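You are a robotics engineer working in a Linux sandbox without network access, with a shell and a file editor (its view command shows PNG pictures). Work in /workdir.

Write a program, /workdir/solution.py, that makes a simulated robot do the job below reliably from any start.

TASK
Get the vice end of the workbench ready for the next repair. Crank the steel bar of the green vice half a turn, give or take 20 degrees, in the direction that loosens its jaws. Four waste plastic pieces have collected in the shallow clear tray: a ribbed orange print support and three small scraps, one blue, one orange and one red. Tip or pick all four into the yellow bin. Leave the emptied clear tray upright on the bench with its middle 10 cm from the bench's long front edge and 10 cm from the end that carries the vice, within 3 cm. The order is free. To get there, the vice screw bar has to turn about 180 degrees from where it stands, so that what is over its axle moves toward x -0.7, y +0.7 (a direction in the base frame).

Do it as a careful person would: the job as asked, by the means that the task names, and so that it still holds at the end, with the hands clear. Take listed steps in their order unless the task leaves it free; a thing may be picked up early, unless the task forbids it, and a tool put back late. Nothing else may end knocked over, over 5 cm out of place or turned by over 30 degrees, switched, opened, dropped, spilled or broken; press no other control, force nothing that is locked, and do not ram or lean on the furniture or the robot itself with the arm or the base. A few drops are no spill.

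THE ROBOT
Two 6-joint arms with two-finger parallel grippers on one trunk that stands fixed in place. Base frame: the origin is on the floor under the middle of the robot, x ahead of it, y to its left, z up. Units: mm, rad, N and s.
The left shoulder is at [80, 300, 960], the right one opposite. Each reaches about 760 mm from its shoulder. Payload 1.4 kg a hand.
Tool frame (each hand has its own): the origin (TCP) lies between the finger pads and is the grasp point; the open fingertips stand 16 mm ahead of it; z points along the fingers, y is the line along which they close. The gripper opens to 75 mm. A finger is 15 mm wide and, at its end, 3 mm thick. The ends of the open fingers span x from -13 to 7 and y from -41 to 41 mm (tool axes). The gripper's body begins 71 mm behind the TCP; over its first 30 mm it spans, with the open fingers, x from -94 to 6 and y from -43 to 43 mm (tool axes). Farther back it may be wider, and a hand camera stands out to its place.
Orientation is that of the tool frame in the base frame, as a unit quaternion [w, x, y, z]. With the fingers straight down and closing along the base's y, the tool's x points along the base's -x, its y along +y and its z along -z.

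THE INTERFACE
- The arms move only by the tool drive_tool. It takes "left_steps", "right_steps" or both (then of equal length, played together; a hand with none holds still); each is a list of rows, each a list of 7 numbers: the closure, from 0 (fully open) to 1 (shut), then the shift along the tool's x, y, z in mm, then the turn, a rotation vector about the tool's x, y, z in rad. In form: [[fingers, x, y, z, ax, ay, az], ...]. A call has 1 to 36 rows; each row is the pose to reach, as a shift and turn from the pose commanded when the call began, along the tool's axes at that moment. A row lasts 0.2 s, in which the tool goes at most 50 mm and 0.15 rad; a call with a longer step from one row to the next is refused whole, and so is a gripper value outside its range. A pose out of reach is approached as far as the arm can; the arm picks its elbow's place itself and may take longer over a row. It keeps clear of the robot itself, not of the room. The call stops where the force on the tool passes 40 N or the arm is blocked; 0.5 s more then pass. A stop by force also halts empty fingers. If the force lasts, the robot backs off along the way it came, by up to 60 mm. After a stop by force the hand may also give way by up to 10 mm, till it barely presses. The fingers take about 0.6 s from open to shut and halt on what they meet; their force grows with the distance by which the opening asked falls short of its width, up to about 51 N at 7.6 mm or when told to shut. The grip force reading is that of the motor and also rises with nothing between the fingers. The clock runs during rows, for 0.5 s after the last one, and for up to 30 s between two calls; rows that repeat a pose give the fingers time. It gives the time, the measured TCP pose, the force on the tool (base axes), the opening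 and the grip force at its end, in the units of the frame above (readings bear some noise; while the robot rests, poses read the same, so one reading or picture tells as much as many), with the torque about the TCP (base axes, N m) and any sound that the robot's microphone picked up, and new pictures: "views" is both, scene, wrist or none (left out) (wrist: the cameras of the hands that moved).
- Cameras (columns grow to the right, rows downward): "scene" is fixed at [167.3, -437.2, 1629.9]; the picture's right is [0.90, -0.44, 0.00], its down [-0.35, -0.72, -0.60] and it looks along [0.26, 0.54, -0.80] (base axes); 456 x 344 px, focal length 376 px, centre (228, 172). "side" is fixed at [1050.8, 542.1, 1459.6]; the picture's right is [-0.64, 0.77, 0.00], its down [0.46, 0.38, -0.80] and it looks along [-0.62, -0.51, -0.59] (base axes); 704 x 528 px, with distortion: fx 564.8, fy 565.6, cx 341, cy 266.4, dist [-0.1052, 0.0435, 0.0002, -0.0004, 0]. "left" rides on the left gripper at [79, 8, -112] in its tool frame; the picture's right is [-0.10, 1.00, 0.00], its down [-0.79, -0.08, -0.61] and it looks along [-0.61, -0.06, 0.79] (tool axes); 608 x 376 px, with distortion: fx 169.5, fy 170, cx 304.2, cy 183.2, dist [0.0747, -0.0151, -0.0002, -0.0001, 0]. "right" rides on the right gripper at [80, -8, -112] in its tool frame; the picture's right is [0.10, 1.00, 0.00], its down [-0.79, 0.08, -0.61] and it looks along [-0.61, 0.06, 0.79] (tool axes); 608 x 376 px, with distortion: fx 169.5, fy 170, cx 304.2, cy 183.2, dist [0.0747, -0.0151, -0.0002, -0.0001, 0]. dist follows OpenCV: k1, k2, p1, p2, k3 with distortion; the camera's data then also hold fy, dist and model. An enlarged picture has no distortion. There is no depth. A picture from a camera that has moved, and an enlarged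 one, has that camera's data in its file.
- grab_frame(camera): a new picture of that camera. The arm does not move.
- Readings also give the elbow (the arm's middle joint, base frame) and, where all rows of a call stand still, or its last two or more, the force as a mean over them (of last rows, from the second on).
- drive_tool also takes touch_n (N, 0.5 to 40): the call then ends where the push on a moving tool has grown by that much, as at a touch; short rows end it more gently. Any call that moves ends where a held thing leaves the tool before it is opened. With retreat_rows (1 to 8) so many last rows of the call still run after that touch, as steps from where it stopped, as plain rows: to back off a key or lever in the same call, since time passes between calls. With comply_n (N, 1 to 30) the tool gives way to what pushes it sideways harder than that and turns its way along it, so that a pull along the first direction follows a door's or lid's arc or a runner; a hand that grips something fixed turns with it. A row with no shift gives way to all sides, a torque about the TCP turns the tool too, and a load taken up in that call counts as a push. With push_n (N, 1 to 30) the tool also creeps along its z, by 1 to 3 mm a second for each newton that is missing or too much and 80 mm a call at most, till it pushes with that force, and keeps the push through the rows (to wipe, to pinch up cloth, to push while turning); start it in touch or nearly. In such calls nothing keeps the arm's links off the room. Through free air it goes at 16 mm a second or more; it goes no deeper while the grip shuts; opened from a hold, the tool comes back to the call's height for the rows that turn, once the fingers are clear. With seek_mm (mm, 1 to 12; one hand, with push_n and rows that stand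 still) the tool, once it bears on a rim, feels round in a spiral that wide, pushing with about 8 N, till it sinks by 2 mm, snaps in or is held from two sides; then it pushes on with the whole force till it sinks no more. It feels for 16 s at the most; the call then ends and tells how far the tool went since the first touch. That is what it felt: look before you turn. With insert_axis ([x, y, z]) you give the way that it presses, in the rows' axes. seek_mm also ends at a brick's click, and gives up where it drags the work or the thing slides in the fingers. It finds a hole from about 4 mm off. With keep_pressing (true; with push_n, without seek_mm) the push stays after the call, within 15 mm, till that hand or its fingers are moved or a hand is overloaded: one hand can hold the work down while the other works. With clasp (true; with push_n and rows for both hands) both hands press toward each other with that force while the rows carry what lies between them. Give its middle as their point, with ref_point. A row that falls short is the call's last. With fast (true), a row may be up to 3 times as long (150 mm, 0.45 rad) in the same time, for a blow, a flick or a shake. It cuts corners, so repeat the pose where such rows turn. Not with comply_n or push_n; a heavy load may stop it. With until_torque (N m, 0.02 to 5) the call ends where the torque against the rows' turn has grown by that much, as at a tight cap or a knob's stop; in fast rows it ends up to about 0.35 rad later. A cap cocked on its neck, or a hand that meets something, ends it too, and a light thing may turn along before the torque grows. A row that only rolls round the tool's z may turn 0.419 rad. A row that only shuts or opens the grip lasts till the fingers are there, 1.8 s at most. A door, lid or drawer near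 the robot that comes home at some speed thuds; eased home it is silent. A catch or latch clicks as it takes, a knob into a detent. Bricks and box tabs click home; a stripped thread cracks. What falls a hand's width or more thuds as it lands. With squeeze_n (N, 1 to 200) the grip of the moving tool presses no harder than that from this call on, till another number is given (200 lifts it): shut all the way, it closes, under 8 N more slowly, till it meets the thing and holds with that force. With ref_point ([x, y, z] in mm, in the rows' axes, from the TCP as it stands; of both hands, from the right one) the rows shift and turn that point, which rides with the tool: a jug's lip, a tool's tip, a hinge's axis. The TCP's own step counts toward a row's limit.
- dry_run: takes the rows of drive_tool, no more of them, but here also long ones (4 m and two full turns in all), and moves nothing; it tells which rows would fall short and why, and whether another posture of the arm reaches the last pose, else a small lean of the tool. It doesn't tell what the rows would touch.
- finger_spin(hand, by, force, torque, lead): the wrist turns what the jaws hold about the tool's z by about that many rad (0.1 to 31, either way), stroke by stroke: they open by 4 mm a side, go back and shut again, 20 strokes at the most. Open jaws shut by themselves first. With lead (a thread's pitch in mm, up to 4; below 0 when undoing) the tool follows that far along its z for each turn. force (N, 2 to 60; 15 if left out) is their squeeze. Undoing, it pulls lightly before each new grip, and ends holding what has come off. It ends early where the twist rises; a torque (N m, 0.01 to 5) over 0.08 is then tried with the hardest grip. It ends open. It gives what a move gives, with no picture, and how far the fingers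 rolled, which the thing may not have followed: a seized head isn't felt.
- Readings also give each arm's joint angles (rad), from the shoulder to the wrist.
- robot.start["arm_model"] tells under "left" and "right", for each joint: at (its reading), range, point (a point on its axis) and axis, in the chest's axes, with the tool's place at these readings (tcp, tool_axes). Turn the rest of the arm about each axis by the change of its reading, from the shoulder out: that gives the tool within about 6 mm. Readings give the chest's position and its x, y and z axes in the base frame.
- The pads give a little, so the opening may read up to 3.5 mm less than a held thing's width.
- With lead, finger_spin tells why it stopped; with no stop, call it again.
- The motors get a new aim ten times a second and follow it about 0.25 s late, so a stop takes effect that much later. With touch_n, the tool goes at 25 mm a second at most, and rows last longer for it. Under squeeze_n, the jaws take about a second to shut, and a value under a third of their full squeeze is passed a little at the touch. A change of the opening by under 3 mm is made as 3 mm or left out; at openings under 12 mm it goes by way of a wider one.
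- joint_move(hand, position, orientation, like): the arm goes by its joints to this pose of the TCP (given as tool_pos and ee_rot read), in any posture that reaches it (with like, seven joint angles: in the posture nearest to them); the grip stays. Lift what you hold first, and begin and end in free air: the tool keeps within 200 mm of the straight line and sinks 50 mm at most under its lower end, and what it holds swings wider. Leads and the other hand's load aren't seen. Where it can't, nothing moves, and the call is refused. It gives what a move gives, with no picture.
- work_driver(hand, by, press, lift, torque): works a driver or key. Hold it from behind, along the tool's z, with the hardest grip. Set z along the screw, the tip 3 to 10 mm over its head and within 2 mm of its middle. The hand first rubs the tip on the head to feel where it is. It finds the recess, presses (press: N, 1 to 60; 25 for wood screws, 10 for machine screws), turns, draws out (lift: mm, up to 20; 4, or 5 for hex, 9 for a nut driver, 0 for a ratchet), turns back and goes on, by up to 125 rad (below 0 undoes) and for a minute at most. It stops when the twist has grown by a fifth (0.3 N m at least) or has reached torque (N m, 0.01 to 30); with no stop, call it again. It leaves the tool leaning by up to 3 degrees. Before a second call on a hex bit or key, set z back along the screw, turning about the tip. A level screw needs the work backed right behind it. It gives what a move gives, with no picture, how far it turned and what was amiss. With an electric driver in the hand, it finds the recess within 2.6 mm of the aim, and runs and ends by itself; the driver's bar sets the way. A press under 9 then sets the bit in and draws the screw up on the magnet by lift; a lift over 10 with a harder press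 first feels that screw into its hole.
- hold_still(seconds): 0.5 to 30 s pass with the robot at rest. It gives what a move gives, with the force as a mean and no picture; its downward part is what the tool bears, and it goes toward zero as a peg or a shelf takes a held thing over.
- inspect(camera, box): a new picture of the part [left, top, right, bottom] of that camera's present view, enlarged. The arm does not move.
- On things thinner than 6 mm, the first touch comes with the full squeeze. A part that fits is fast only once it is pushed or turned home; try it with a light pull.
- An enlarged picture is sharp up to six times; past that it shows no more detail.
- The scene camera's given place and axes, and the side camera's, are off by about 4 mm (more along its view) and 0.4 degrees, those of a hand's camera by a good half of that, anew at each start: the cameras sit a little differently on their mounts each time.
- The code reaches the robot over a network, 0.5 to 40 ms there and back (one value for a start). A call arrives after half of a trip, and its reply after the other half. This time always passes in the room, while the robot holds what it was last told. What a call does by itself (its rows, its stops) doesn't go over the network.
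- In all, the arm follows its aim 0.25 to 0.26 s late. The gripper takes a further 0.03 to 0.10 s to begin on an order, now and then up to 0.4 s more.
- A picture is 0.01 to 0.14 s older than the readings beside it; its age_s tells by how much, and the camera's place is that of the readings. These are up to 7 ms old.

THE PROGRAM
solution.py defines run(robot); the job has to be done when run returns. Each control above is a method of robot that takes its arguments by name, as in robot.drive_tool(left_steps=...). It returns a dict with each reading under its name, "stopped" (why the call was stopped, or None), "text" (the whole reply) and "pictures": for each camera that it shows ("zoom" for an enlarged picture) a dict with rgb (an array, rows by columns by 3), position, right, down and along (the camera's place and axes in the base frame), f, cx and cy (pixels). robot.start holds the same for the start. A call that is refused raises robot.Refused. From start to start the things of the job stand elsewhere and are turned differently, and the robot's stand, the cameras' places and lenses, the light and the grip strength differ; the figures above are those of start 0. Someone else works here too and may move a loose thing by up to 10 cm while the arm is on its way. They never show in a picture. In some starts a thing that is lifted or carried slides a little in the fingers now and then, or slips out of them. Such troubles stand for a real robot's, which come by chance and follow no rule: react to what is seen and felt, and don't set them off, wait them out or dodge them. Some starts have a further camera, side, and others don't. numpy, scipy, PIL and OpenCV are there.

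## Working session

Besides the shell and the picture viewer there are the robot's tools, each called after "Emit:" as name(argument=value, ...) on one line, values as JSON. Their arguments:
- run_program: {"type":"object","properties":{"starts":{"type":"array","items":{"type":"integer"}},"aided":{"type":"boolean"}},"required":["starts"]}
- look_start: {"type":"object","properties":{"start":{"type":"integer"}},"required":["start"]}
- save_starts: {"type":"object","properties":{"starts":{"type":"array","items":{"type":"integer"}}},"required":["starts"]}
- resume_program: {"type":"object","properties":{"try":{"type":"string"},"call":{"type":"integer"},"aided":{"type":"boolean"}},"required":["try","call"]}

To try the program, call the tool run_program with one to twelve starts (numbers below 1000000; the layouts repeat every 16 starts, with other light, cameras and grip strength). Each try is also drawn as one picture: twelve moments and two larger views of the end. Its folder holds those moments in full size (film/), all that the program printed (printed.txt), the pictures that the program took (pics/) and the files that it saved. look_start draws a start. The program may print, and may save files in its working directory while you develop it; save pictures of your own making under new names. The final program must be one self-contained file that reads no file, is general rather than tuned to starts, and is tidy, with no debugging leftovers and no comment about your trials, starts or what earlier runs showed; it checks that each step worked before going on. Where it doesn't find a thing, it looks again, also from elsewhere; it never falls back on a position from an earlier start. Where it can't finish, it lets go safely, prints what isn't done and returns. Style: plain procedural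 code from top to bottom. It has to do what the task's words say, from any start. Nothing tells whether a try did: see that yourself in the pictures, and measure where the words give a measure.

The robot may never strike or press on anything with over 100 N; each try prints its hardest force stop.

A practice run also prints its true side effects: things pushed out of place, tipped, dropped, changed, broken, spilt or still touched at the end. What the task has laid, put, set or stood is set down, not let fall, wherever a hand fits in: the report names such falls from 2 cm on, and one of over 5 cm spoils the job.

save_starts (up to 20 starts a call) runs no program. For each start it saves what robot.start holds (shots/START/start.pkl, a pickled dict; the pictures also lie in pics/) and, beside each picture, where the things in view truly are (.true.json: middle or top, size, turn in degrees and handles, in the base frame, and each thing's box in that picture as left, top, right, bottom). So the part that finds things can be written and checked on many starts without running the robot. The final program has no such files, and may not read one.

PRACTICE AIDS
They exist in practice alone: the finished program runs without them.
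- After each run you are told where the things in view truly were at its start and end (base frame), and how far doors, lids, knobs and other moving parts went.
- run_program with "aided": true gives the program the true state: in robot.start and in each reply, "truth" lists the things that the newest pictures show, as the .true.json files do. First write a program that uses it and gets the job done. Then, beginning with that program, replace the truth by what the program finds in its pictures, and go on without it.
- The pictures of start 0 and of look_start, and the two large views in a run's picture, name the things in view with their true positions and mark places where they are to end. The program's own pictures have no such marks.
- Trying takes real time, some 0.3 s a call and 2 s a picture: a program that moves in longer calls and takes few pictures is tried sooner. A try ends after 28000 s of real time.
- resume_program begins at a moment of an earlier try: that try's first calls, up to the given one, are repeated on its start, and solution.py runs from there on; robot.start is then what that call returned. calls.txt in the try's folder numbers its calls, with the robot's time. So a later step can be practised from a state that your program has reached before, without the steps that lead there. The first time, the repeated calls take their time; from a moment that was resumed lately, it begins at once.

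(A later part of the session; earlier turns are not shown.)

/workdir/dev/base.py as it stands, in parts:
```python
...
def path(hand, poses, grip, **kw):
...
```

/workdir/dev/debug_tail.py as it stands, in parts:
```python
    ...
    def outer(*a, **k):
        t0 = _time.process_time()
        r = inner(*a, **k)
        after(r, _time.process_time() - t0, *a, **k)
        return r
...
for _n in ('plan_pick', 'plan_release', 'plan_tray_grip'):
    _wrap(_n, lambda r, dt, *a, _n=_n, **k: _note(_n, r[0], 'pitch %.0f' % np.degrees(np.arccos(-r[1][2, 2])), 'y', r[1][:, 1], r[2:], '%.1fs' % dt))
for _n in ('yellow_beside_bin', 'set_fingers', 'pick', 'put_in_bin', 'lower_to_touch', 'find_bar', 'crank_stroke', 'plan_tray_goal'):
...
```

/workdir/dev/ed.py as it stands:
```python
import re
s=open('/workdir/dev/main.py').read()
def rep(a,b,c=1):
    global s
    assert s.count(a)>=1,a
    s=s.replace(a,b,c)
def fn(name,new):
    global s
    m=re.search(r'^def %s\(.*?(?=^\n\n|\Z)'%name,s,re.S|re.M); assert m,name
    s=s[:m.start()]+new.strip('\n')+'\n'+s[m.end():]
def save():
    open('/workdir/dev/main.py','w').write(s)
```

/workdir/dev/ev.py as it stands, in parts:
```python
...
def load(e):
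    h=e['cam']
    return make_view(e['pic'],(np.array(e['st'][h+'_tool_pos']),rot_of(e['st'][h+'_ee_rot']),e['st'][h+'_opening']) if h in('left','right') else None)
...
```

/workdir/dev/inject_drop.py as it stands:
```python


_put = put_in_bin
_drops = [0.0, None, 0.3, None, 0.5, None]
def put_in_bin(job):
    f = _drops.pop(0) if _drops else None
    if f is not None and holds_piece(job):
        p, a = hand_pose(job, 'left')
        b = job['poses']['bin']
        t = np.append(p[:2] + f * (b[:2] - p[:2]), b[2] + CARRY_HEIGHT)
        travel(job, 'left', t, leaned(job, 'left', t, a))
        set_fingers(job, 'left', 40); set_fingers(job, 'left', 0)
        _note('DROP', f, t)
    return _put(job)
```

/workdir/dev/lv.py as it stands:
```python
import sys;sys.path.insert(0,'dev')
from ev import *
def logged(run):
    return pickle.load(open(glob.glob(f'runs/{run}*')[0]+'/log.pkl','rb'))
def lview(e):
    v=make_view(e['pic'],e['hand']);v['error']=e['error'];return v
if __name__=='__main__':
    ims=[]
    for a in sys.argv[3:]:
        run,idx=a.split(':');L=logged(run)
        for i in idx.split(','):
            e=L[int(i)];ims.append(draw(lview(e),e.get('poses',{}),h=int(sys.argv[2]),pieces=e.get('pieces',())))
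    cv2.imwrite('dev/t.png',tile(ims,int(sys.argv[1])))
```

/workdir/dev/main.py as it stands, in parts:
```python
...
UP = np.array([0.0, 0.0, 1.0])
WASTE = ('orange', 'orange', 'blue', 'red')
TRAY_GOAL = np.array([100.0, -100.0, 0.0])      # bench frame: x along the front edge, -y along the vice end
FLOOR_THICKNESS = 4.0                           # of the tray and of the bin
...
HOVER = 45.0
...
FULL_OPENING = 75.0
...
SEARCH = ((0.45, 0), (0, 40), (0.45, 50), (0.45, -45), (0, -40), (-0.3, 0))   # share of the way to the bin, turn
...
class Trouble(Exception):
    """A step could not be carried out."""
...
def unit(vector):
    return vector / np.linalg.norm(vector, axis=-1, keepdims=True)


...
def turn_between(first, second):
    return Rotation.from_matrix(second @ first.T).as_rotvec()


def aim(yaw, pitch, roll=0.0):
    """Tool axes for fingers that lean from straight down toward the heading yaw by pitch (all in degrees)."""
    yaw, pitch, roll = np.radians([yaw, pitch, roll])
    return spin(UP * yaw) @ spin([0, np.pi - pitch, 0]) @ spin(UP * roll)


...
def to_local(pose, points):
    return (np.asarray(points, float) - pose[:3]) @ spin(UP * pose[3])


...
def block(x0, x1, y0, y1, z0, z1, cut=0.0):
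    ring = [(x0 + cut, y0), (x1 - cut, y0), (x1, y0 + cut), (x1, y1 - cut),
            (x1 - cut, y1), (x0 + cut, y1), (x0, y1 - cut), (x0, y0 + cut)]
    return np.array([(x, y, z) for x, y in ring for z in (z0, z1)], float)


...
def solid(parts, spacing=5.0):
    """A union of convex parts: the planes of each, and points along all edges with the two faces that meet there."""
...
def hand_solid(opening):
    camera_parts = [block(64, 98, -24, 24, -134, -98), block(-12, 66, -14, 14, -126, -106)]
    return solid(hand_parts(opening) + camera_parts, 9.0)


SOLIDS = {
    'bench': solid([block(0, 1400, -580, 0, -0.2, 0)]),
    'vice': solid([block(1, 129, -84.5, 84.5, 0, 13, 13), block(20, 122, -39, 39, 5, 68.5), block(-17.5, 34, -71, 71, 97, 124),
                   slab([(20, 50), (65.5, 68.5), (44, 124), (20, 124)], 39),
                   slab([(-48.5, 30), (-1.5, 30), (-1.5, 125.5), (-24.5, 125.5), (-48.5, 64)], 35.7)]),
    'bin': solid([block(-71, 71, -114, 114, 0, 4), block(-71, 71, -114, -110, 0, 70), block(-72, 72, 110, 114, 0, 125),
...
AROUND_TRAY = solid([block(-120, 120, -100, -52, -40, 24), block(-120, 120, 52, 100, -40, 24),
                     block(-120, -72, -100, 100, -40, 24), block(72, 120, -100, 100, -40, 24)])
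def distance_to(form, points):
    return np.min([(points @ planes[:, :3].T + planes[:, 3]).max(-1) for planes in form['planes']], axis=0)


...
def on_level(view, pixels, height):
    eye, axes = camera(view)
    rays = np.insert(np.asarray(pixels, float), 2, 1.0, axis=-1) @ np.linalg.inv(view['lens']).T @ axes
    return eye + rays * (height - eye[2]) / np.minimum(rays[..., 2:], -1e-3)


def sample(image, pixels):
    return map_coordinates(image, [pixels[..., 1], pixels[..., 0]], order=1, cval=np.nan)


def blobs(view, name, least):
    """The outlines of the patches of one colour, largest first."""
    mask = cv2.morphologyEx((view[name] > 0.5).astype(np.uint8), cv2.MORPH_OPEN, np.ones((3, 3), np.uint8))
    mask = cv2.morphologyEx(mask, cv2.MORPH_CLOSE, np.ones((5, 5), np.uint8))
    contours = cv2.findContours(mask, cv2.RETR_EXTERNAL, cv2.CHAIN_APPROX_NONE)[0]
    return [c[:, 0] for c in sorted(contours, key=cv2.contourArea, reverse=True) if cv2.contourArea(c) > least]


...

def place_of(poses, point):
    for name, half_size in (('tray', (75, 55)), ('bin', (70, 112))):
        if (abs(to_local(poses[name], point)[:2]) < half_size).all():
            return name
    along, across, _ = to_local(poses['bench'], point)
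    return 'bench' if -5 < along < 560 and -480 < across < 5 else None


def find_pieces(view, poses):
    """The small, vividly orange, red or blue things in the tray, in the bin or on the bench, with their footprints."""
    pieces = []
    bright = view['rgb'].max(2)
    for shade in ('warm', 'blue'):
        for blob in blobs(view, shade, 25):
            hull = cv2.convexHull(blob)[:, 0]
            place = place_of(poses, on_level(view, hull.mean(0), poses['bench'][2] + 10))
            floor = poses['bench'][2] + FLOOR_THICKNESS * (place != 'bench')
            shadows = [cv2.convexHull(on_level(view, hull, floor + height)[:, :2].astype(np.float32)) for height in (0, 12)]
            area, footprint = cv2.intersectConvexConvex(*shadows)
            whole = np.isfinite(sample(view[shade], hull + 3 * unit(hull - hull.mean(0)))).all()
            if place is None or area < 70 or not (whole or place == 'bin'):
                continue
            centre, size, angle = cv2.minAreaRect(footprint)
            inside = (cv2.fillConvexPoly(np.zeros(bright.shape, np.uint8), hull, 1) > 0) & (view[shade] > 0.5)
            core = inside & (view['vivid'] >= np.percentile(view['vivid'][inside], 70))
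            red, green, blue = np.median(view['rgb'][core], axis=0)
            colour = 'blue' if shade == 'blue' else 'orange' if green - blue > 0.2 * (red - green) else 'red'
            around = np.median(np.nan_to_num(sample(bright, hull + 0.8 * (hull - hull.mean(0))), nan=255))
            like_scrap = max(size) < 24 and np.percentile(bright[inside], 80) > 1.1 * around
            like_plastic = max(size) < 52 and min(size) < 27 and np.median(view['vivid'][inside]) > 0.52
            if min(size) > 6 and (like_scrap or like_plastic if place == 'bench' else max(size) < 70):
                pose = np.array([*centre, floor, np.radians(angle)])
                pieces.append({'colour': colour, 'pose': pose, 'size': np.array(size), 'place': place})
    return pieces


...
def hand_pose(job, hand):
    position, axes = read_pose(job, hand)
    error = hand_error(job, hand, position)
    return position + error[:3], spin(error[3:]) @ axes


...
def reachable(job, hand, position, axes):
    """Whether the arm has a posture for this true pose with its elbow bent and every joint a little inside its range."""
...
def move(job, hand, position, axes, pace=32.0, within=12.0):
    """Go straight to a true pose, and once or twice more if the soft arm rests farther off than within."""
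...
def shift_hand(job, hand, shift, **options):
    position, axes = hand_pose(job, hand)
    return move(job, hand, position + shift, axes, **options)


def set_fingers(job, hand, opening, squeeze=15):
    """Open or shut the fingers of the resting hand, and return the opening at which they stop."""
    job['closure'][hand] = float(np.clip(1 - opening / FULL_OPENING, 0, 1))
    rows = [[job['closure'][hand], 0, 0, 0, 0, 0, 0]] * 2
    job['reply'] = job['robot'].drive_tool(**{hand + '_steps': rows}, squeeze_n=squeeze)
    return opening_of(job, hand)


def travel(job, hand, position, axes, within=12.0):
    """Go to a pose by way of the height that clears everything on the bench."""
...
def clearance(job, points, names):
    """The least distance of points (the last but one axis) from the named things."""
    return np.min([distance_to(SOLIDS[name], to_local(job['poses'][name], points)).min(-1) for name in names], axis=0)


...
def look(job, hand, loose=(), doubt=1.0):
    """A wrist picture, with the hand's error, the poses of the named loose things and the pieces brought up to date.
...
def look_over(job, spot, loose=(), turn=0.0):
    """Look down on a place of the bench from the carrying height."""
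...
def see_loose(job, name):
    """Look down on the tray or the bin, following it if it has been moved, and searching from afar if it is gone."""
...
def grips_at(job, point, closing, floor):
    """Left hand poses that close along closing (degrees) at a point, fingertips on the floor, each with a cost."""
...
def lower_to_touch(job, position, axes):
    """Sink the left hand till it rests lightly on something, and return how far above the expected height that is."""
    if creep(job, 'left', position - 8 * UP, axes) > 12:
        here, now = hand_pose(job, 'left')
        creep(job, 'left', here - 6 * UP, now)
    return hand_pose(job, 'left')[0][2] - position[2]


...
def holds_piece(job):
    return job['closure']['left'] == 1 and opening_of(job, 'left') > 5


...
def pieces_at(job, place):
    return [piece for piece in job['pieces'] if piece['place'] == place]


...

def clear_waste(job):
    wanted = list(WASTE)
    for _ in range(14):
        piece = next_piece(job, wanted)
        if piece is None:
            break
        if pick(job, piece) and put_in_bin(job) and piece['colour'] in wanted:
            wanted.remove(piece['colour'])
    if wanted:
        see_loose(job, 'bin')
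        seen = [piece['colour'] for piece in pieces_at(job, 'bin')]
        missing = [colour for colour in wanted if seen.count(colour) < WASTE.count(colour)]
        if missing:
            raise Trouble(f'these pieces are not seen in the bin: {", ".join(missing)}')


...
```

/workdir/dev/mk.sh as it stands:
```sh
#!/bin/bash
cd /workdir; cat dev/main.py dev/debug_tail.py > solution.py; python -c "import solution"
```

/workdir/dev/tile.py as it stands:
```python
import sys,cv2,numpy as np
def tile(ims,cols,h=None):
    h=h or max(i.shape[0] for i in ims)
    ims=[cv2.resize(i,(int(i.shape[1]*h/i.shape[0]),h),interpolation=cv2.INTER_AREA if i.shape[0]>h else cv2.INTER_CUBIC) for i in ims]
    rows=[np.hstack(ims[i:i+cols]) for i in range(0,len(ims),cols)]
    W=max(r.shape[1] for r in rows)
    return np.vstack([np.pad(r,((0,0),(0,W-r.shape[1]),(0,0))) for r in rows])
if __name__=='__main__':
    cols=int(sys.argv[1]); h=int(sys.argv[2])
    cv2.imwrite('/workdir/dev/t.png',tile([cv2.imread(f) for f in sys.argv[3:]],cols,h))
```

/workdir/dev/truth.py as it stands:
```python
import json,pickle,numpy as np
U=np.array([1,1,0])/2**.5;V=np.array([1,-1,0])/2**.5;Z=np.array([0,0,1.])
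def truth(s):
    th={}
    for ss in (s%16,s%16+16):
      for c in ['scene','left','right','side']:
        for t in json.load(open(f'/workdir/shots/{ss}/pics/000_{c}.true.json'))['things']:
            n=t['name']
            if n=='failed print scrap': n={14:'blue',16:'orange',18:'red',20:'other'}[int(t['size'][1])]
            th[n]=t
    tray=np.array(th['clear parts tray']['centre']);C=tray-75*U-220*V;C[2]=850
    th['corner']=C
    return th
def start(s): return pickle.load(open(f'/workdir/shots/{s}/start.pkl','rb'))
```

```bash
cd /workdir && for s in 72 73 75; do grep -A40 "DROP 0.5" runs/015_start$s/notes.txt | grep -E "pieces|LOOK" | cut -c1-130; echo; done; cat > dev/t_reach.py <<'E'
import sys;sys.path.insert(0,'dev')
from ev import *
class R:pass
r=R();r.start=start(0)
job={'robot':r,'reply':r.start,'error':dict.fromkeys(('left','right'),(0,np.zeros(6)))}
for off in (0,20,45):
  for pitch in (20,28,36,44,48,52):
    ok=[d for d in range(300,720,5) if all(reachable(job,'left',np.array([60+d*np.cos(-.3),300+d*np.sin(-.3),866.+h]),aim(-17+off,pitch)) for h in (0,45))]
    print(off,pitch,ok[:1],ok[-1:],end=' | ')
  print()
E
python dev/t_reach.py
```

```text
  pieces o[582. 159.][18. 40.]bench r[654. 176.][28. 21.]bench
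LOOK 21 left [-0.7  1.2 -5.7 -1.  -3.8  2.8] {'tray': 0.94} {'bench': 0.98, 'vice': 0.78, 'bin': 0.93, 'tray': 0.64} bin [582.9 38
  pieces o[579. 162.][17. 39.]bench r[652. 175.][28. 24.]bench
LOOK 22 left [-2.  -0.9 -3.6 -0.9 -4.   2.4] {'tray': 0.61} {'bench': 0.35, 'vice': 0.55, 'bin': 0.0, 'tray': 0.62} bin [582.9 389
  pieces r[646. 174.][34. 13.]bench
LOOK 23 left [-0.6 -0.1  0.3 -0.5 -4.1  2.1] {'tray': 0.49} {'bench': 0.0, 'vice': 0.12, 'bin': 0.85} bin [582.9 389.7 848.5 171.3
  pieces
LOOK 24 left [-1.1 -0.2 -4.1 -0.6 -3.8  2.7] {'tray': 0.91} {'bench': 1.0, 'vice': 0.91, 'bin': 0.97, 'tray': 0.6} bin [582.9 389.
  pieces o[583. 158.][18. 41.]bench r[655. 175.][27. 23.]bench
LOOK 25 left [-2.7  0.3 -0.   0.2 -3.7  3. ] {} {'bench': 0.74, 'vice': 0.67, 'bin': 0.79} bin [582.9 389.7 848.5 171.3] tray [490
  pieces o[579. 161.][17. 42.]bench r[654. 174.][30. 26.]bench
LOOK 26 left [-2.9  3.  -0.6 -0.3 -3.6  3. ] {'tray': 0.66} {'bench': 0.03, 'vice': 0.5, 'bin': 0.0, 'tray': 0.61} bin [582.9 389.
  pieces r[648. 178.][24. 22.]bench b[629. 433.][ 8. 12.]bin

  pieces r[683.  88.][21. 30.]bench
LOOK 20 left [-8.2 -3.5 -4.4 -2.2 -1.   1.2] {'tray': 0.97} {'bench': 0.98, 'vice': 0.82, 'bin': 0.88, 'tray': 0.53} bin [535.8 34
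  pieces o[497. 293.][14. 70.]bin o[582. 366.][20. 21.]bin o[539. 359.][16. 16.]bin r[680.  86.][23. 25.]bench b[528. 180.][12. 11
LOOK 21 left [-7.1 -5.2 -2.2 -1.7 -1.2  0.9] {'bin': 1.0} {'bench': 0.95, 'vice': 0.77, 'bin': 0.94} bin [536.  341.1 846.1 205.8]
  pieces b[529. 183.][ 6. 14.]bench
LOOK 22 left [-8.3 -3.1 -2.5 -2.  -0.9  1.2] {'tray': 1.0} {'bench': 0.98, 'vice': 0.84, 'bin': 0.93, 'tray': 0.52} bin [536.  341
  pieces r[686.  87.][22. 39.]bench
LOOK 23 left [-7.1 -1.4 -2.8 -2.1 -0.8  1.5] {'tray': 1.0} {'bench': 0.78, 'vice': 0.7, 'bin': 0.3, 'tray': 0.81} bin [536.  341.1
  pieces o[541. 244.][21.  7.]bin b[530. 182.][ 9. 11.]bench
LOOK 24 left [-9.  -5.4 -1.  -1.7 -1.3  0.9] {'tray': 0.97} {'bench': 0.88, 'vice': 0.81, 'bin': 0.96, 'tray': 0.91} bin [536.  34
  pieces
LOOK 25 right [-2.8 -3.5 -0.1 -3.  -1.3  1.8] {} {'bench': 0.9, 'vice': 0.71, 'bin': 0.74} bin [536.  341.1 846.1 205.8] tray [417

  pieces o[628. 272.][36. 16.]bin
LOOK 19 left [-2.1 -2.9 -4.   0.7  0.8  1.6] {'tray': 0.98} {'bench': 1.0, 'vice': 0.8, 'bin': 0.85, 'tray': 0.85} bin [605.7 272.
  pieces o[624. 272.][30. 26.]bin b[582.  70.][11. 15.]bench
LOOK 20 left [-2.7 -6.1 -2.3  0.5  0.8  1.4] {} {'bench': 0.95, 'vice': 0.84, 'bin': 0.8} bin [605.7 272.  846.  327.9] tray [507.
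  pieces o[531. 154.][ 9. 37.]bench o[636. 270.][14.  7.]bin b[580.  70.][12. 15.]bench
LOOK 21 left [-1.8 -4.6 -2.8 -0.3  1.2  1.8] {'bin': 1.0} {'bench': 0.92, 'vice': 0.88, 'bin': 0.95} bin [605.  270.4 846.  328.1]
  pieces o[622. 277.][43. 23.]bin
LOOK 22 left [-2.5 -3.2 -4.2  0.7  0.5  1.7] {'tray': 0.96} {'bench': 1.0, 'vice': 0.79, 'bin': 0.87, 'tray': 0.86} bin [605.  270
  pieces
LOOK 23 left [-2.4 -1.5 -5.   0.9  0.6  1.8] {'tray': 0.96} {'bench': 0.75, 'vice': 0.65, 'bin': 0.23, 'tray': 0.85} bin [605.  27
  pieces
LOOK 24 left [-4.  -3.7 -3.   0.6  0.4  1.3] {'tray': 1.0} {'bench': 1.0, 'vice': 0.74, 'bin': 0.86, 'tray': 0.8} bin [605.  270.4

0 20 [300] [525] | 0 28 [300] [560] | 0 36 [300] [595] | 0 44 [300] [630] | 0 48 [300] [650] | 0 52 [300] [665] | 
20 20 [300] [520] | 20 28 [300] [555] | 20 36 [300] [590] | 20 44 [300] [625] | 20 48 [300] [640] | 20 52 [300] [655] | 
45 20 [300] [510] | 45 28 [300] [535] | 45 36 [300] [560] | 45 44 [300] [585] | 45 48 [300] [600] | 45 52 [300] [610] | 
```

```bash
cd /workdir/dev && python - <<'E'
import ed
ed.fn('plan_pick','''
def piece_grips(job, piece, turn):
    """Grips that close at turn (degrees) to the piece's own axes: (cost, room for the fingers, position, axes, opening)."""
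    things = [(job['poses']['tray'], AROUND_TRAY if piece['place'] == 'tray' else SOLIDS['tray'])]
    things += [(other['pose'], solid([block(*np.outer(other['size'], [-0.5, 0.5]).ravel(), -20, 14)]))
               for other in job['pieces'] if other is not piece]
    now = hand_pose(job, 'left')[1]
    width = piece['size'] @ np.abs([np.cos(np.radians(turn)), np.sin(np.radians(turn))])
    for slack in (20, 11):
        opening = min(width + slack, FULL_OPENING)
        hand = hand_solid(opening)['points']
        shifts = np.array([(x, y, 0) for x in (0, -4, 4) for y in (0, -0.2 * slack, 0.2 * slack)])
        extra = 0.05 * width + 0.4 * (20 - slack) + 0.4 * abs(shifts).sum(1)
        for centred, axes, cost in grips_at(job, piece['pose'][:3], np.degrees(piece['pose'][3]) + turn, piece['pose'][2]):
            positions = centred + shifts @ axes.T * [1, 1, 0]
            points = hand @ axes.T
            low = positions[:, None] + points[points[:, 2] < 30]
            room = np.minimum(clearance(job, positions[:, None] + points, ('vice', 'bin')) - 10, 4)
            room = np.min([room, *(distance_to(form, to_local(pose, low)).min(1) for pose, form in things)], axis=0)
            costs = cost + extra - room - 2 * np.minimum(room, 0) + np.linalg.norm(turn_between(now, axes))
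            yield costs.min(), room[costs.argmin()], positions[costs.argmin()], axes, opening


def plan_pick(job, piece):
    """The reachable grip that leaves the fingers most room, square to the piece if possible: (position, axes, opening)."""
    for turns, least_room in (((0, 90), -3), ((0, 20, 70, 90, 110, 160), -3), (range(0, 180, 15), -9)):
        grips = sorted((grip for turn in turns for grip in piece_grips(job, piece, turn)), key=lambda grip: grip[0])
        for _, room, position, axes, opening in grips:
            if room > least_room and all(reachable(job, 'left', position + height * UP, axes) for height in (0, HOVER)):
                return position, axes, opening
    return None
''')
ed.fn('pick','''
def hover_over(job, piece):
    """Go above a piece and look again from there till the grip is settled. Returns that grip, or None."""
    grip = plan_pick(job, piece)
    for _ in range(3):
        position, axes, opening = grip
        job['closure']['left'] = 1 - opening / FULL_OPENING
        if travel(job, 'left', position + HOVER * UP, axes):
            return None
        look(job, 'left', ('tray',), doubt=0.4)
        piece = next((other for other in job['pieces'] if np.linalg.norm(other['pose'] [:2] - piece['pose'][:2]) < 15), None)
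        grip = piece and plan_pick(job, piece)
        if grip is None or np.linalg.norm(turn_between(axes, grip[1])) < 0.4:
            return grip
    return grip and (position + np.append(grip[0][:2] - position[:2], 0), axes, max(opening, grip[2]))


def pick(job, piece):
    """Take a piece and lift it. Returns whether the hand holds it."""
    grip = hover_over(job, piece)
    if grip is None:
        return False
    position, axes, opening = grip
    job['closure']['left'] = 1 - opening / FULL_OPENING
    there = not move(job, 'left', position + (HOVER - 8) * UP, axes, pace=4, within=5) and lower_to_touch(job, position, axes) < 13
    if there and set_fingers(job, 'left', 0) < 6:
        set_fingers(job, 'left', opening)
    shift_hand(job, 'left', HOVER * UP, pace=12, within=20)
    return holds_piece(job)
''')
ed.rep("other['pose'] [:2]","other['pose'][:2]")
ed.rep("""    return grip and (position + np.append(grip[0][:2] - position[:2], 0), axes, max(opening, grip[2]))
""","""    return None
""")
ed.fn('next_piece','''
def next_piece(job, wanted):
    """A piece within reach in the tray, else one of the wanted colours on the bench, sought from several sides."""
    see_loose(job, 'tray')
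    tray, towards = job['poses']['tray'][:3], job['poses']['bin'][:3] - job['poses']['tray'][:3]
    outlooks = [(tray + share * towards, turn) for share, turn in SEARCH] if wanted else []
    while True:
        found = pieces_at(job, 'tray') + [piece for piece in pieces_at(job, 'bench') if piece['colour'] in wanted]
        for piece in sorted(found, key=lambda piece: np.linalg.norm(piece['pose'][:3] - tray)):
            if plan_pick(job, piece):
                return piece
        if not outlooks:
            return None
        spot, turn = outlooks.pop(0)
        look_over(job, spot, (), turn)
''')
ed.save()
E
cd ..; sed -i "s/    _wrap(_n, lambda r, dt, \*a, _n=_n, \*\*k: _note(_n, r\[0\], 'pitch/    _wrap(_n, lambda r, dt, *a, _n=_n, **k: _note(_n, None, '%.1fs' % dt) if r is None else _note(_n, r[0], 'pitch/" dev/debug_tail.py
cat > dev/t_pick.py <<'E'
import sys;sys.path.insert(0,'dev')
from lv import *
import types
for run,i in (('015_start72',21),('015_start72',25),('015_start72',27),('015_start73',20),('015_start73',21),('015_start75',20),('015_start75',21)):
    L=logged(run);e=L[i];st=start(int(run[-2:])%16)
    job={'robot':types.SimpleNamespace(start=st),'reply':st,'poses':e['poses'],'pieces':e['pieces'],'error':{'left':(0,np.zeros(6))}}
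    for p in e['pieces']:
        if p['place']=='bin':continue
        t=time.time();g=plan_pick(job,p)
        print(run,i,p['colour'],np.round(p['pose'][:2]),int(np.degrees(p['pose'][3])),g and ('pitch %.0f head %.0f op %.0f'%(np.degrees(np.arccos(-g[1][2,2])),np.degrees(np.arctan2(g[1][1,2],g[1][0,2])),g[2])),'%.1fs'%(time.time()-t))
E
python dev/t_pick.py
```

```text
015_start72 21 orange [582. 159.] 45 pitch 28 head -45 op 38 0.3s
015_start72 21 red [654. 176.] 36 pitch 36 head -8 op 55 3.5s
015_start72 25 orange [583. 158.] 46 pitch 28 head -44 op 38 0.3s
015_start72 25 red [655. 175.] 38 pitch 44 head -22 op 55 3.1s
015_start72 27 red [648. 178.] 35 pitch 36 head -9 op 52 2.9s
015_start73 20 red [683.  88.] 70 None 4.4s
015_start73 21 red [680.  86.] 35 None 4.6s
015_start73 21 blue [528. 180.] 40 pitch 44 head 41 op 31 2.2s
015_start75 20 blue [582.  70.] 38 pitch 36 head -22 op 37 2.2s
015_start75 21 orange [531. 154.] 42 pitch 36 head 42 op 48 0.2s
015_start75 21 blue [580.  70.] 46 pitch 36 head -13 op 38 2.2s
```

```bash
cd /workdir && sed -i 's/_drops = .*/_drops = [0.0, 0.0, None, 0.15, None, 0.35, None, 0.55]/' dev/inject_drop.py && cat dev/main.py dev/debug_tail.py dev/inject_drop.py > solution.py
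```

```text
(no output)
```

Emit:
run_program(starts=[76,77,78,79])

```text
start 76: the program ran to its end; ended at 459 s after 276 calls; force stops 0; side effects: none; picture: runs/016_start76/film.png
truly, at the start (base frame, mm): vice screw bar middle [527.0, -124.0, 896.0], turned to -0.0 degrees (shut 0.0, open 200.0); failed print scrap middle [521.0, 111.0, 860.0], turned 135.0 degrees; parts bin middle [563.0, 363.0, 912.0], turned -93.0 degrees; failed print scrap middle [479.0, 153.0, 860.0], turned 135.0 degrees; snapped print support middle [449.0, 124.0, 862.0], turned 135.0 degrees; failed print scrap middle [490.0, 80.0, 860.0], turned 135.0 degrees; clear parts tray middle [484.0, 117.0, 862.0], turned 135.0 degrees; workbench top [983.0, 516.0, 850.0], turned 135.0 degrees; bench light switch middle [388.0, 305.0, 780.0], turned to 12.0 degrees (shut -12.0, open 12.0); vice jaw middle [580.0, -71.0, 920.0], slid to -0.0 (shut 0.0, open 80.0); printed gear middle [707.0, 247.0, 854.0], turned 135.0 degrees; felt applicator middle [693.0, 156.0, 872.0], turned 145.0 degrees; scrap tray middle [806.0, -240.0, 870.0], turned 135.0 degrees
truly, at the end (base frame, mm): vice screw bar middle [525.0, -126.0, 896.0], turned to 176.3 degrees (shut 0.0, open 200.0); failed print scrap middle [618.0, 320.0, 860.0], turned 37.0 degrees; parts bin middle [563.0, 363.0, 912.0], turned -93.0 degrees; failed print scrap middle [581.0, 351.0, 860.0], turned 169.0 degrees; snapped print support middle [564.0, 320.0, 862.0], turned 157.0 degrees; failed print scrap middle [596.0, 254.0, 859.0], turned -23.0 degrees; clear parts tray middle [422.0, 218.0, 862.0], turned 136.0 degrees; bench light switch middle [388.0, 305.0, 780.0], turned to 12.0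 degrees (shut -12.0, open 12.0); vice jaw middle [577.0, -73.0, 920.0], slid to 2.9 (shut 0.0, open 80.0)
truly, parts that move: vice screw bar turns from 0 (shut) to 200 (open) degrees: -0 at the start, -0 to 176.3 on the way, 176.3 at the end; bench light switch turns from -12 (shut) to 12 (open) degrees: 12 at the start, 12 to 12 on the way, 12 at the end; vice jaw slides from 0 (shut) to 80 (open) mm: -0 at the start, -0 to 2.9 on the way, 2.9 at the end; spray bottle trigger turns from 0 (shut) to 20 (open) degrees: -0 at the start, -0 to -0 on the way, -0 at the end; bath dial turns from 0 (shut) to 120 (open) degrees: 0 at the start, 0 to 0 on the way, 0 at the end

start 77: the program ran to its end; ended at 344 s after 229 calls; force stops 0; side effects: none; picture: runs/016_start77/film.png
truly, at the start (base frame, mm): vice screw bar middle [491.0, -159.0, 896.0], turned to -0.0 degrees (shut 0.0, open 200.0); failed print scrap middle [486.0, 76.0, 860.0], turned 135.0 degrees; parts bin middle [571.0, 346.0, 912.0], turned 36.0 degrees; failed print scrap middle [443.0, 118.0, 860.0], turned 135.0 degrees; snapped print support middle [414.0, 88.0, 862.0], turned 135.0 degrees; failed print scrap middle [455.0, 45.0, 860.0], turned 135.0 degrees; clear parts tray middle [449.0, 81.0, 862.0], turned 135.0 degrees; workbench top [948.0, 481.0, 850.0], turned 135.0 degrees; bench light switch middle [352.0, 270.0, 780.0], turned to 12.0 degrees (shut -12.0, open 12.0); vice jaw middle [544.0, -106.0, 920.0], slid to -0.0 (shut 0.0, open 80.0); failed print scrap middle [747.0, -276.0, 860.0], turned -150.0 degrees; scrap tray middle [771.0, -276.0, 870.0], turned 135.0 degrees; printed gear middle [672.0, 212.0, 854.0], turned 135.0 degrees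; felt applicator middle [658.0, 120.0, 872.0], turned 145.0 degrees; spray bottle middle [785.0, -148.0, 985.0], turned -135.0 degrees; small bolt middle [752.0, 299.0, 854.0], turned -25.0 degrees
truly, at the end (base frame, mm): vice screw bar middle [489.0, -161.0, 896.0], turned to 181.5 degrees (shut 0.0, open 200.0); failed print scrap middle [536.0, 368.0, 861.0], turned 94.0 degrees; parts bin middle [571.0, 346.0, 912.0], turned 36.0 degrees; failed print scrap middle [587.0, 243.0, 860.0], turned 166.0 degrees; snapped print support middle [608.0, 315.0, 863.0], turned -115.0 degrees; failed print scrap middle [551.0, 332.0, 863.0], turned 177.0 degrees; clear parts tray middle [385.0, 183.0, 862.0], turned 134.0 degrees; workbench top [948.0, 481.0, 850.0], turned 135.0 degrees; bench light switch middle [352.0, 270.0, 780.0], turned to 12.0 degrees (shut -12.0, open 12.0); vice jaw middle [542.0, -109.0, 920.0], slid to 3.0 (shut 0.0, open 80.0)
truly, parts that move: vice screw bar turns from 0 (shut) to 200 (open) degrees: -0 at the start, -0 to 181.5 on the way, 181.5 at the end; bench light switch turns from -12 (shut) to 12 (open) degrees: 12 at the start, 12 to 12 on the way, 12 at the end; vice jaw slides from 0 (shut) to 80 (open) mm: -0 at the start, -0 to 3 on the way, 3 at the end; bath dial turns from 0 (shut) to 120 (open) degrees: 0 at the start, 0 to 0 on the way, 0 at the end; spray bottle trigger turns from 0 (shut) to 20 (open) degrees: -0 at the start, -0 to -0 on the way, -0 at the end
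Not done (clear_waste): these pieces are not seen in the bin: orange

start 78: the program ran to its end; ended at 345 s after 237 calls; force stops 0; side effects: none; picture: runs/016_start78/film.png
truly, at the start (base frame, mm): vice screw bar middle [562.0, -159.0, 896.0], turned to -0.0 degrees (shut 0.0, open 200.0); failed print scrap middle [556.0, 76.0, 860.0], turned 135.0 degrees; parts bin middle [576.0, 296.0, 912.0], turned -126.0 degrees; failed print scrap middle [514.0, 118.0, 860.0], turned 135.0 degrees; snapped print support middle [484.0, 88.0, 862.0], turned 135.0 degrees; failed print scrap middle [525.0, 45.0, 860.0], turned 135.0 degrees; clear parts tray middle [520.0, 81.0, 862.0], turned 135.0 degrees; bench light switch middle [423.0, 270.0, 780.0], turned to 12.0 degrees (shut -12.0, open 12.0); vice jaw middle [615.0, -106.0, 920.0], slid to -0.0 (shut 0.0, open 80.0); printed gear middle [742.0, 212.0, 854.0], turned 135.0 degrees; scrap tray middle [841.0, -276.0, 870.0], turned 135.0 degrees
truly, at the end (base frame, mm): vice screw bar middle [560.0, -161.0, 896.0], turned to 179.5 degrees (shut 0.0, open 200.0); failed print scrap middle [594.0, 337.0, 861.0], turned -123.0 degrees; parts bin middle [576.0, 296.0, 912.0], turned -126.0 degrees; failed print scrap middle [566.0, 344.0, 860.0], turned 129.0 degrees; snapped print support middle [590.0, 314.0, 862.0], turned 157.0 degrees; failed print scrap middle [658.0, 291.0, 860.0], turned -130.0 degrees; clear parts tray middle [460.0, 181.0, 862.0], turned 129.0 degrees; bench light switch middle [423.0, 270.0, 780.0], turned to 12.0 degrees (shut -12.0, open 12.0); vice jaw middle [613.0, -108.0, 920.0], slid to 3.0 (shut 0.0, open 80.0)
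truly, parts that move: vice screw bar turns from 0 (shut) to 200 (open) degrees: -0 at the start, -0 to 179.5 on the way, 179.5 at the end; bench light switch turns from -12 (shut) to 12 (open) degrees: 12 at the start, 12 to 12 on the way, 12 at the end; vice jaw slides from 0 (shut) to 80 (open) mm: -0 at the start, -0 to 3 on the way, 3 at the end; spray bottle trigger turns from 0 (shut) to 20 (open) degrees: -0 at the start, -0 to -0 on the way, -0 at the end; bath dial turns from 0 (shut) to 120 (open) degrees: 0 at the start, 0 to 0 on the way, 0 at the end
Not done (clear_waste): these pieces are not seen in the bin: blue

start 79: the program ran to its end; ended at 363 s after 234 calls; force stops 0; side effects: none; picture: runs/016_start79/film.png
truly, at the start (base frame, mm): vice screw bar middle [527.0, -195.0, 896.0], turned to -0.0 degrees (shut 0.0, open 200.0); failed print scrap middle [521.0, 40.0, 860.0], turned 135.0 degrees; parts bin middle [600.0, 296.0, 912.0], turned 117.0 degrees; failed print scrap middle [479.0, 83.0, 860.0], turned 135.0 degrees; snapped print support middle [449.0, 53.0, 862.0], turned 135.0 degrees; failed print scrap middle [490.0, 9.0, 860.0], turned 135.0 degrees; clear parts tray middle [484.0, 46.0, 862.0], turned 135.0 degrees; workbench top [983.0, 445.0, 850.0], turned 135.0 degrees; bench light switch middle [388.0, 235.0, 780.0], turned to 12.0 degrees (shut -12.0, open 12.0); vice jaw middle [580.0, -142.0, 920.0], slid to -0.0 (shut 0.0, open 80.0); failed print scrap middle [782.0, -311.0, 860.0], turned -150.0 degrees; scrap tray middle [806.0, -311.0, 870.0], turned 135.0 degrees; printed gear middle [707.0, 177.0, 854.0], turned 135.0 degrees; spray bottle middle [820.0, -184.0, 985.0],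 turned -135.0 degrees; felt applicator middle [693.0, 85.0, 872.0], turned 145.0 degrees
truly, at the end (base frame, mm): vice screw bar middle [525.0, -197.0, 896.0], turned to 180.5 degrees (shut 0.0, open 200.0); failed print scrap middle [646.0, 275.0, 861.0], turned -65.0 degrees; parts bin middle [600.0, 296.0, 912.0], turned 117.0 degrees; failed print scrap middle [597.0, 274.0, 860.0], turned 1.0 degrees; snapped print support middle [607.0, 331.0, 862.0], turned 150.0 degrees; failed print scrap middle [677.0, 235.0, 856.0], turned -109.0 degrees; clear parts tray middle [419.0, 146.0, 862.0], turned 133.0 degrees; workbench top [983.0, 445.0, 850.0], turned 135.0 degrees; bench light switch middle [388.0, 235.0, 780.0], turned to 12.0 degrees (shut -12.0, open 12.0); vice jaw middle [577.0, -144.0, 920.0], slid to 3.0 (shut 0.0, open 80.0)
truly, parts that move: vice screw bar turns from 0 (shut) to 200 (open) degrees: -0 at the start, -0 to 180.5 on the way, 180.5 at the end; bench light switch turns from -12 (shut) to 12 (open) degrees: 12 at the start, 12 to 12 on the way, 12 at the end; vice jaw slides from 0 (shut) to 80 (open) mm: -0 at the start, -0 to 3 on the way, 3 at the end; bath dial turns from 0 (shut) to 120 (open) degrees: 0 at the start, 0 to 0 on the way, 0 at the end; spray bottle trigger turns from 0 (shut) to 20 (open) degrees: -0 at the start, -0 to -0 on the way, -0 at the end
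Not done (clear_waste): these pieces are not seen in the bin: red
```

```bash
cd /workdir && python dev/sm.py 016
```

```text
016_start76 T3(488,110,135) B3(565,361,267) T4(478,111,135) -1 pT DROP bF T5(490,114,135) T6(497,98,136) -1 pT DROP bF T7(494,114,137) 2 pT y0 y0 bT 2 pT DROP bF T15(498,121,137) 2 pT y0 y0 bT T19(504,115,137) 2 pT DROP bF T22(500,122,136) 2 pT y0 y0 bT T27(503,115,136) pF pF pF pF pF pF pF -1 T49(426,214,136) bar0 bar176
016_start77 T3(453,82,136) B3(575,351,396) T4(444,82,134) 1 pT DROP bF T5(450,76,134) 0 pT DROP bF 1 pT y0 y0 bT 2 pT DROP bF T14(459,78,135) 1 pT y0 y0 bT 1 pT DROP bF 2 pT y0 y0 bT T26(473,81,135) 3 pT DROP bF 3 T39(392,185,134) bar0 bar1
016_start78 T3(517,73,135) B3(573,289,234) 1 pT DROP bF 2 pT DROP bF T7(527,79,137) 1 pT y0 y1 bT T12(533,84,136) 2 pT DROP bF T14(540,90,135) T15(535,85,134) 1 pT y0 y1 bT T19(548,92,133) T20(554,84,134) 2 pT DROP bF T22(551,93,134) 2 pT y0 y1 bT T26(567,89,132) 4 pT DROP bF T28(580,82,130) B36(578,285,234) 3 T39(459,175,129) bar0 bar0
016_start79 T3(485,39,135) B3(602,291,118) 1 pT DROP bF 1 pT DROP bF 0 pT y0 y0 bT T12(497,45,134) 1 pT DROP bF T14(504,48,134) T15(509,40,133) 2 pT y0 y0 bT T19(506,50,134) 2 pT DROP bF 1 pT y0 y0 bT T26(514,53,134) -0 pT DROP bF 1 T39(422,142,133) bar0 bar0
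```

```bash
cd /workdir && sed -n '/^LOOK 27 /,/^LOOK 31 /p' runs/016_start76/notes.txt | cut -c1-150; python dev/lv.py 4 380 016_start76:27,28,29,30
```

```text
LOOK 27 left [-3.3 -0.6 -4.4 -1.2  1.6  2.2] {'tray': 0.99} {'bench': 0.98, 'vice': 0.86, 'bin': 0.89, 'tray': 0.81} bin [563.  361.  847.7 266.9] tra
  235.3 l 1 [ 471.  235. 1026.] err [-2.3  1.2 -3. ] 0.9 F [1.9, -0.8, 0.8] op 54.1   
  pieces o[581. 348.][13. 17.]bin o[600. 251.][14. 25.]bench o[504. 330.][19.  6.]bin
LOOK 28 left [-3.  -5.  -2.9 -1.3  1.7  2. ] {} {'bench': 1.0, 'vice': 0.73, 'bin': 0.83} bin [563.  361.  847.7 266.9] tray [503.4 115.3 847.7 136. ]
plan_pick [594.9 243.5 862.7] pitch 44 y [-0.8  0.6  0. ] (np.float64(47.80979569125009),) 2.1s
plan_pick [594.9 243.5 862.7] pitch 44 y [-0.8  0.6  0. ] (np.float64(47.80979569125009),) 2.1s
  243.9 l 1 [ 595.  243. 1026.] err [-1.3 -2.9 10.6] 1.2 F [-5.9, 2.8, -2.9] op 48.8   
  245.6 l 1 [595. 243. 908.] err [ 2.7 -2.4  4.4] 0.5 F [0.7, 1.3, 2.3] op 48.8   
  pieces
LOOK 29 left [-2.7 -6.6 -4.3 -1.7  1.4  2.1] {'tray': 0.0} {'bench': 0.0, 'vice': 0.0, 'bin': 0.86} bin [563.  361.  847.7 266.9] tray [503.4 115.3 84
pick -> False 2.2s
  248.4 l 1 [ 598.  240. 1026.] err [ -1.8   1.1 -15.4] 1.7 F [-1.1, 0.9, -3.1] op 48.8   
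  249.3 l 1 [ 598.  240. 1026.] err [0.7 0.1 9.9] 1.1 F [-5.3, 2.6, -2.9] op 48.8   
  252.9 l 1 [ 448.  138. 1026.] err [ 0.5  2.4 -2.5] 0.5 F [-3.8, 1.9, -3.3] op 48.8   
  pieces r[601. 251.][16. 25.]bench
LOOK 30 left [-3.  -1.8 -4.1 -0.9  1.5  2.3] {'tray': 0.97} {'bench': 0.98, 'vice': 0.78, 'bin': 0.76, 'tray': 0.9} bin [563.  361.  847.7 266.9] tray
  255.5 l 1 [ 471.  235. 1026.] err [-1.1  1.4 -1.9] 0.7 F [-4.0, 0.8, -3.4] op 48.8   
  pieces o[581. 347.][14. 17.]bin o[600. 250.][14. 25.]bench o[559. 324.][ 9. 23.]bin
LOOK 31 left [-3.  -5.3 -2.6 -1.3  1.7  2.1] {} {'bench': 0.98, 'vice': 0.77, 'bin': 0.71} bin [563.  361.  847.7 266.9] tray [503.7 114.7 847.7 136.5
```

View /workdir/dev/t.png

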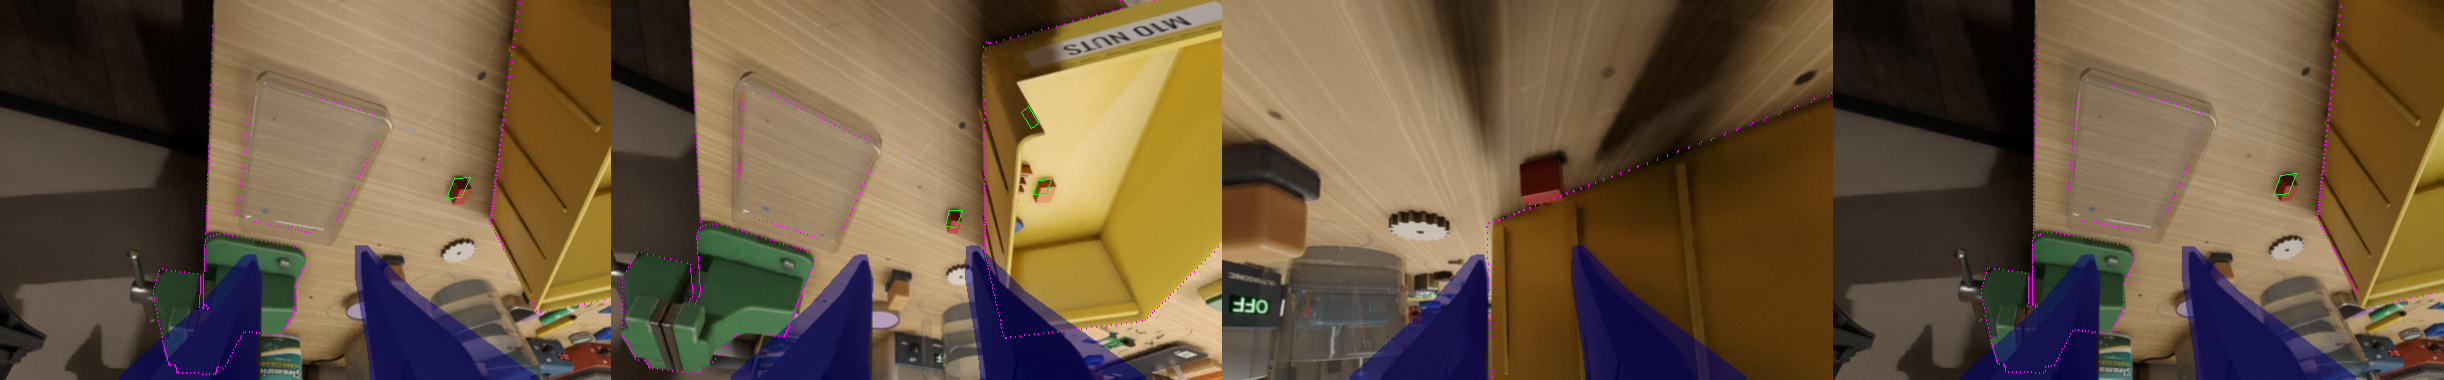

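```bash
cd /workdir/dev && python - <<'E'
import ed
ed.rep("WASTE = ('orange', 'orange', 'blue', 'red')","WASTE = ('warm', 'warm', 'warm', 'blue')        # warm stands for orange and red")
ed.fn('place_of','''
def place_of(poses, point):
    """'tray' or 'bench' for a point that lies in the tray or on the working end of the bench outside the bin, else None."""
    for place, name, half_size in (('tray', 'tray', (75, 55)), (None, 'bin', (70, 112))):
        if (abs(to_local(poses[name], point)[:2]) < half_size).all():
            return place
    along, across, _ = to_local(poses['bench'], point)
    return 'bench' if -5 < along < 560 and -480 < across < 5 else None
''')
ed.fn('find_pieces','''
def find_pieces(view, poses):
    """The small, vividly orange, red or blue things in the tray or on the bench, with their footprints."""
    pieces = []
    bright = view['rgb'].max(2)
    for colour in ('warm', 'blue'):
        for blob in blobs(view, colour, 25):
            hull = cv2.convexHull(blob)[:, 0]
            place = place_of(poses, on_level(view, hull.mean(0), poses['bench'][2] + 10))
            floor = poses['bench'][2] + FLOOR_THICKNESS * (place == 'tray')
            shadows = [cv2.convexHull(on_level(view, hull, floor + height)[:, :2].astype(np.float32)) for height in (0, 12)]
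            area, footprint = cv2.intersectConvexConvex(*shadows)
            whole = np.isfinite(sample(view[colour], hull + 3 * unit(hull - hull.mean(0)))).all()
            if place is None or area < 70 or not whole:
                continue
            centre, size, angle = cv2.minAreaRect(footprint)
            inside = (cv2.fillConvexPoly(np.zeros(bright.shape, np.uint8), hull, 1) > 0) & (view[colour] > 0.5)
            around = np.median(np.nan_to_num(sample(bright, hull + 0.8 * (hull - hull.mean(0))), nan=255))
            like_scrap = max(size) < 24 and np.percentile(bright[inside], 80) > 1.1 * around
            like_plastic = max(size) < 52 and min(size) < 27 and np.median(view['vivid'][inside]) > 0.52
            if min(size) > 6 and (like_scrap or like_plastic if place == 'bench' else max(size) < 70):
                pose = np.array([*centre, floor, np.radians(angle)])
                pieces.append({'colour': colour, 'pose': pose, 'size': np.array(size), 'place': place})
    return pieces
''')
ed.fn('clear_waste','''
def clear_waste(job):
    wanted = list(WASTE)
    for _ in range(14):
        piece = next_piece(job, wanted)
        if piece is None:
            break
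        if pick(job, piece) and put_in_bin(job) and piece['colour'] in wanted:
            wanted.remove(piece['colour'])
    if wanted:
        raise Trouble(f'{len(wanted)} of the four pieces were not set into the bin; one that slipped may have fallen in')
''')
ed.save()
E
cd ..; cat > dev/t_fp.py <<'E'
import sys;sys.path.insert(0,'dev')
from lv import *
from multiprocessing import Pool
def one(d):
    L=pickle.load(open(d+'/log.pkl','rb'));out=[]
    for i,e in enumerate(L):
        if 'pieces' not in e or e['hand'] is None: continue
        for p in find_pieces(lview(e),e['poses']):
            if p['place']=='bench':
                q=to_local(e['poses']['bench'],p['pose'][:3])
                out.append('%d:%s%s%s'%(i,p['colour'][0],np.round(q[:2]).astype(int),np.round(p['size']).astype(int)))
    return d[5:],out
if __name__=='__main__':
    ds=[d for a in sys.argv[1:] for d in sorted(glob.glob('runs/%s_start*'%a))]
    with Pool(8) as p:
        for d,o in p.map(one,ds):
            if o: print(d,*o)
E
python dev/t_fp.py 010 013 015 016 | cut -c1-700
```

```text
010_start58 9:w[ 264 -356][18 11]
013_start64 14:w[ 362 -158][19 22]
015_start72 12:w[ 166 -264][19 41] 14:w[ 166 -264][18 40] 15:w[ 164 -262][19 41] 16:w[ 166 -260][18 39] 19:w[ 166 -264][18 41] 20:w[ 163 -263][20 40] 21:w[ 166 -264][18 40] 21:w[ 229 -303][28 21] 22:w[ 166 -259][17 39] 22:w[ 226 -302][28 24] 23:w[ 222 -298][34 13] 25:w[ 166 -265][18 41] 25:w[ 229 -305][27 23] 26:w[ 165 -260][17 42] 26:w[ 227 -304][30 26] 27:w[ 226 -297][24 22] 30:w[ 231 -304][31 21] 31:w[ 228 -296][24 23] 32:w[ 232 -304][30 21] 33:w[ 231 -301][33 21] 35:w[ 242 -293][50 16] 37:w[ 245 -293][50 16]
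015_start73 12:b[ 158 -205][ 8 14] 13:b[ 156 -205][11 13] 15:b[ 155 -207][12 11] 18:b[ 158 -205][ 6 14] 20:w[ 199 -381][21 30] 21:w[ 195 -380][23 25] 21:b[ 156 -206][12 11] 22:b[ 158 -205][ 6 14] 23:w[ 201 -384][22 39] 24:b[ 158 -207][ 9 11]
015_start74 12:b[ 195 -219][11 18] 17:b[ 196 -219][11 18] 18:b[ 196 -221][12 18] 19:w[ 245 -151][15 20] 19:b[ 196 -219][11 17] 20:w[ 244 -151][15 20] 20:b[ 194 -218][12 19] 24:w[ 245 -151][15 19] 25:w[ 242 -151][16 20]
015_start75 12:b[ 161 -272][10 15] 14:b[ 161 -271][13 15] 17:b[ 162 -272][ 7 14] 20:b[ 164 -272][11 15] 21:w[ 187 -177][ 9 37] 21:b[ 163 -272][12 15]
016_start76 21:w[ 165 -156][15 43] 21:w[ 252 -202][16 25] 22:w[ 163 -153][16 48] 23:w[ 165 -150][20 42] 27:w[ 253 -203][16 25] 28:w[ 253 -204][14 25] 30:w[ 253 -204][16 25] 31:w[ 252 -204][14 25] 33:w[ 253 -204][16 25] 34:w[ 253 -204][14 24] 36:w[ 253 -204][16 25] 38:w[ 253 -204][16 25] 40:w[ 253 -204][16 25] 41:w[ 252 -204][14 26] 43:w[ 253 -204][16 25] 46:w[ 341 -245][ 8 40] 47:w[ 252 -204][16 24] 49:w[ 255 -206][14 27]
016_start77 21:w[ 183 -170][15 19] 23:w[ 184 -171][16 20] 26:w[ 183 -171][15 20] 27:w[ 182 -171][16 20]
016_start79 21:w[ 243 -287][17 25] 22:w[ 242 -288][15 32] 26:w[ 242 -288][17 28] 27:w[ 242 -290][18 33] 30:w[ 348 -223][18 16] 31:w[ 343 -220][18 16] 42:w[ 359 -218][26 25]
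```

```bash
cd /workdir && bash dev/mk.sh && cp dev/main.py dev/main_v3.py && python -m pyflakes dev/main.py 2>&1 | head; awk 'length>120' dev/main.py | wc -l
```

```text
python3.13: No module named pyflakes
24
```

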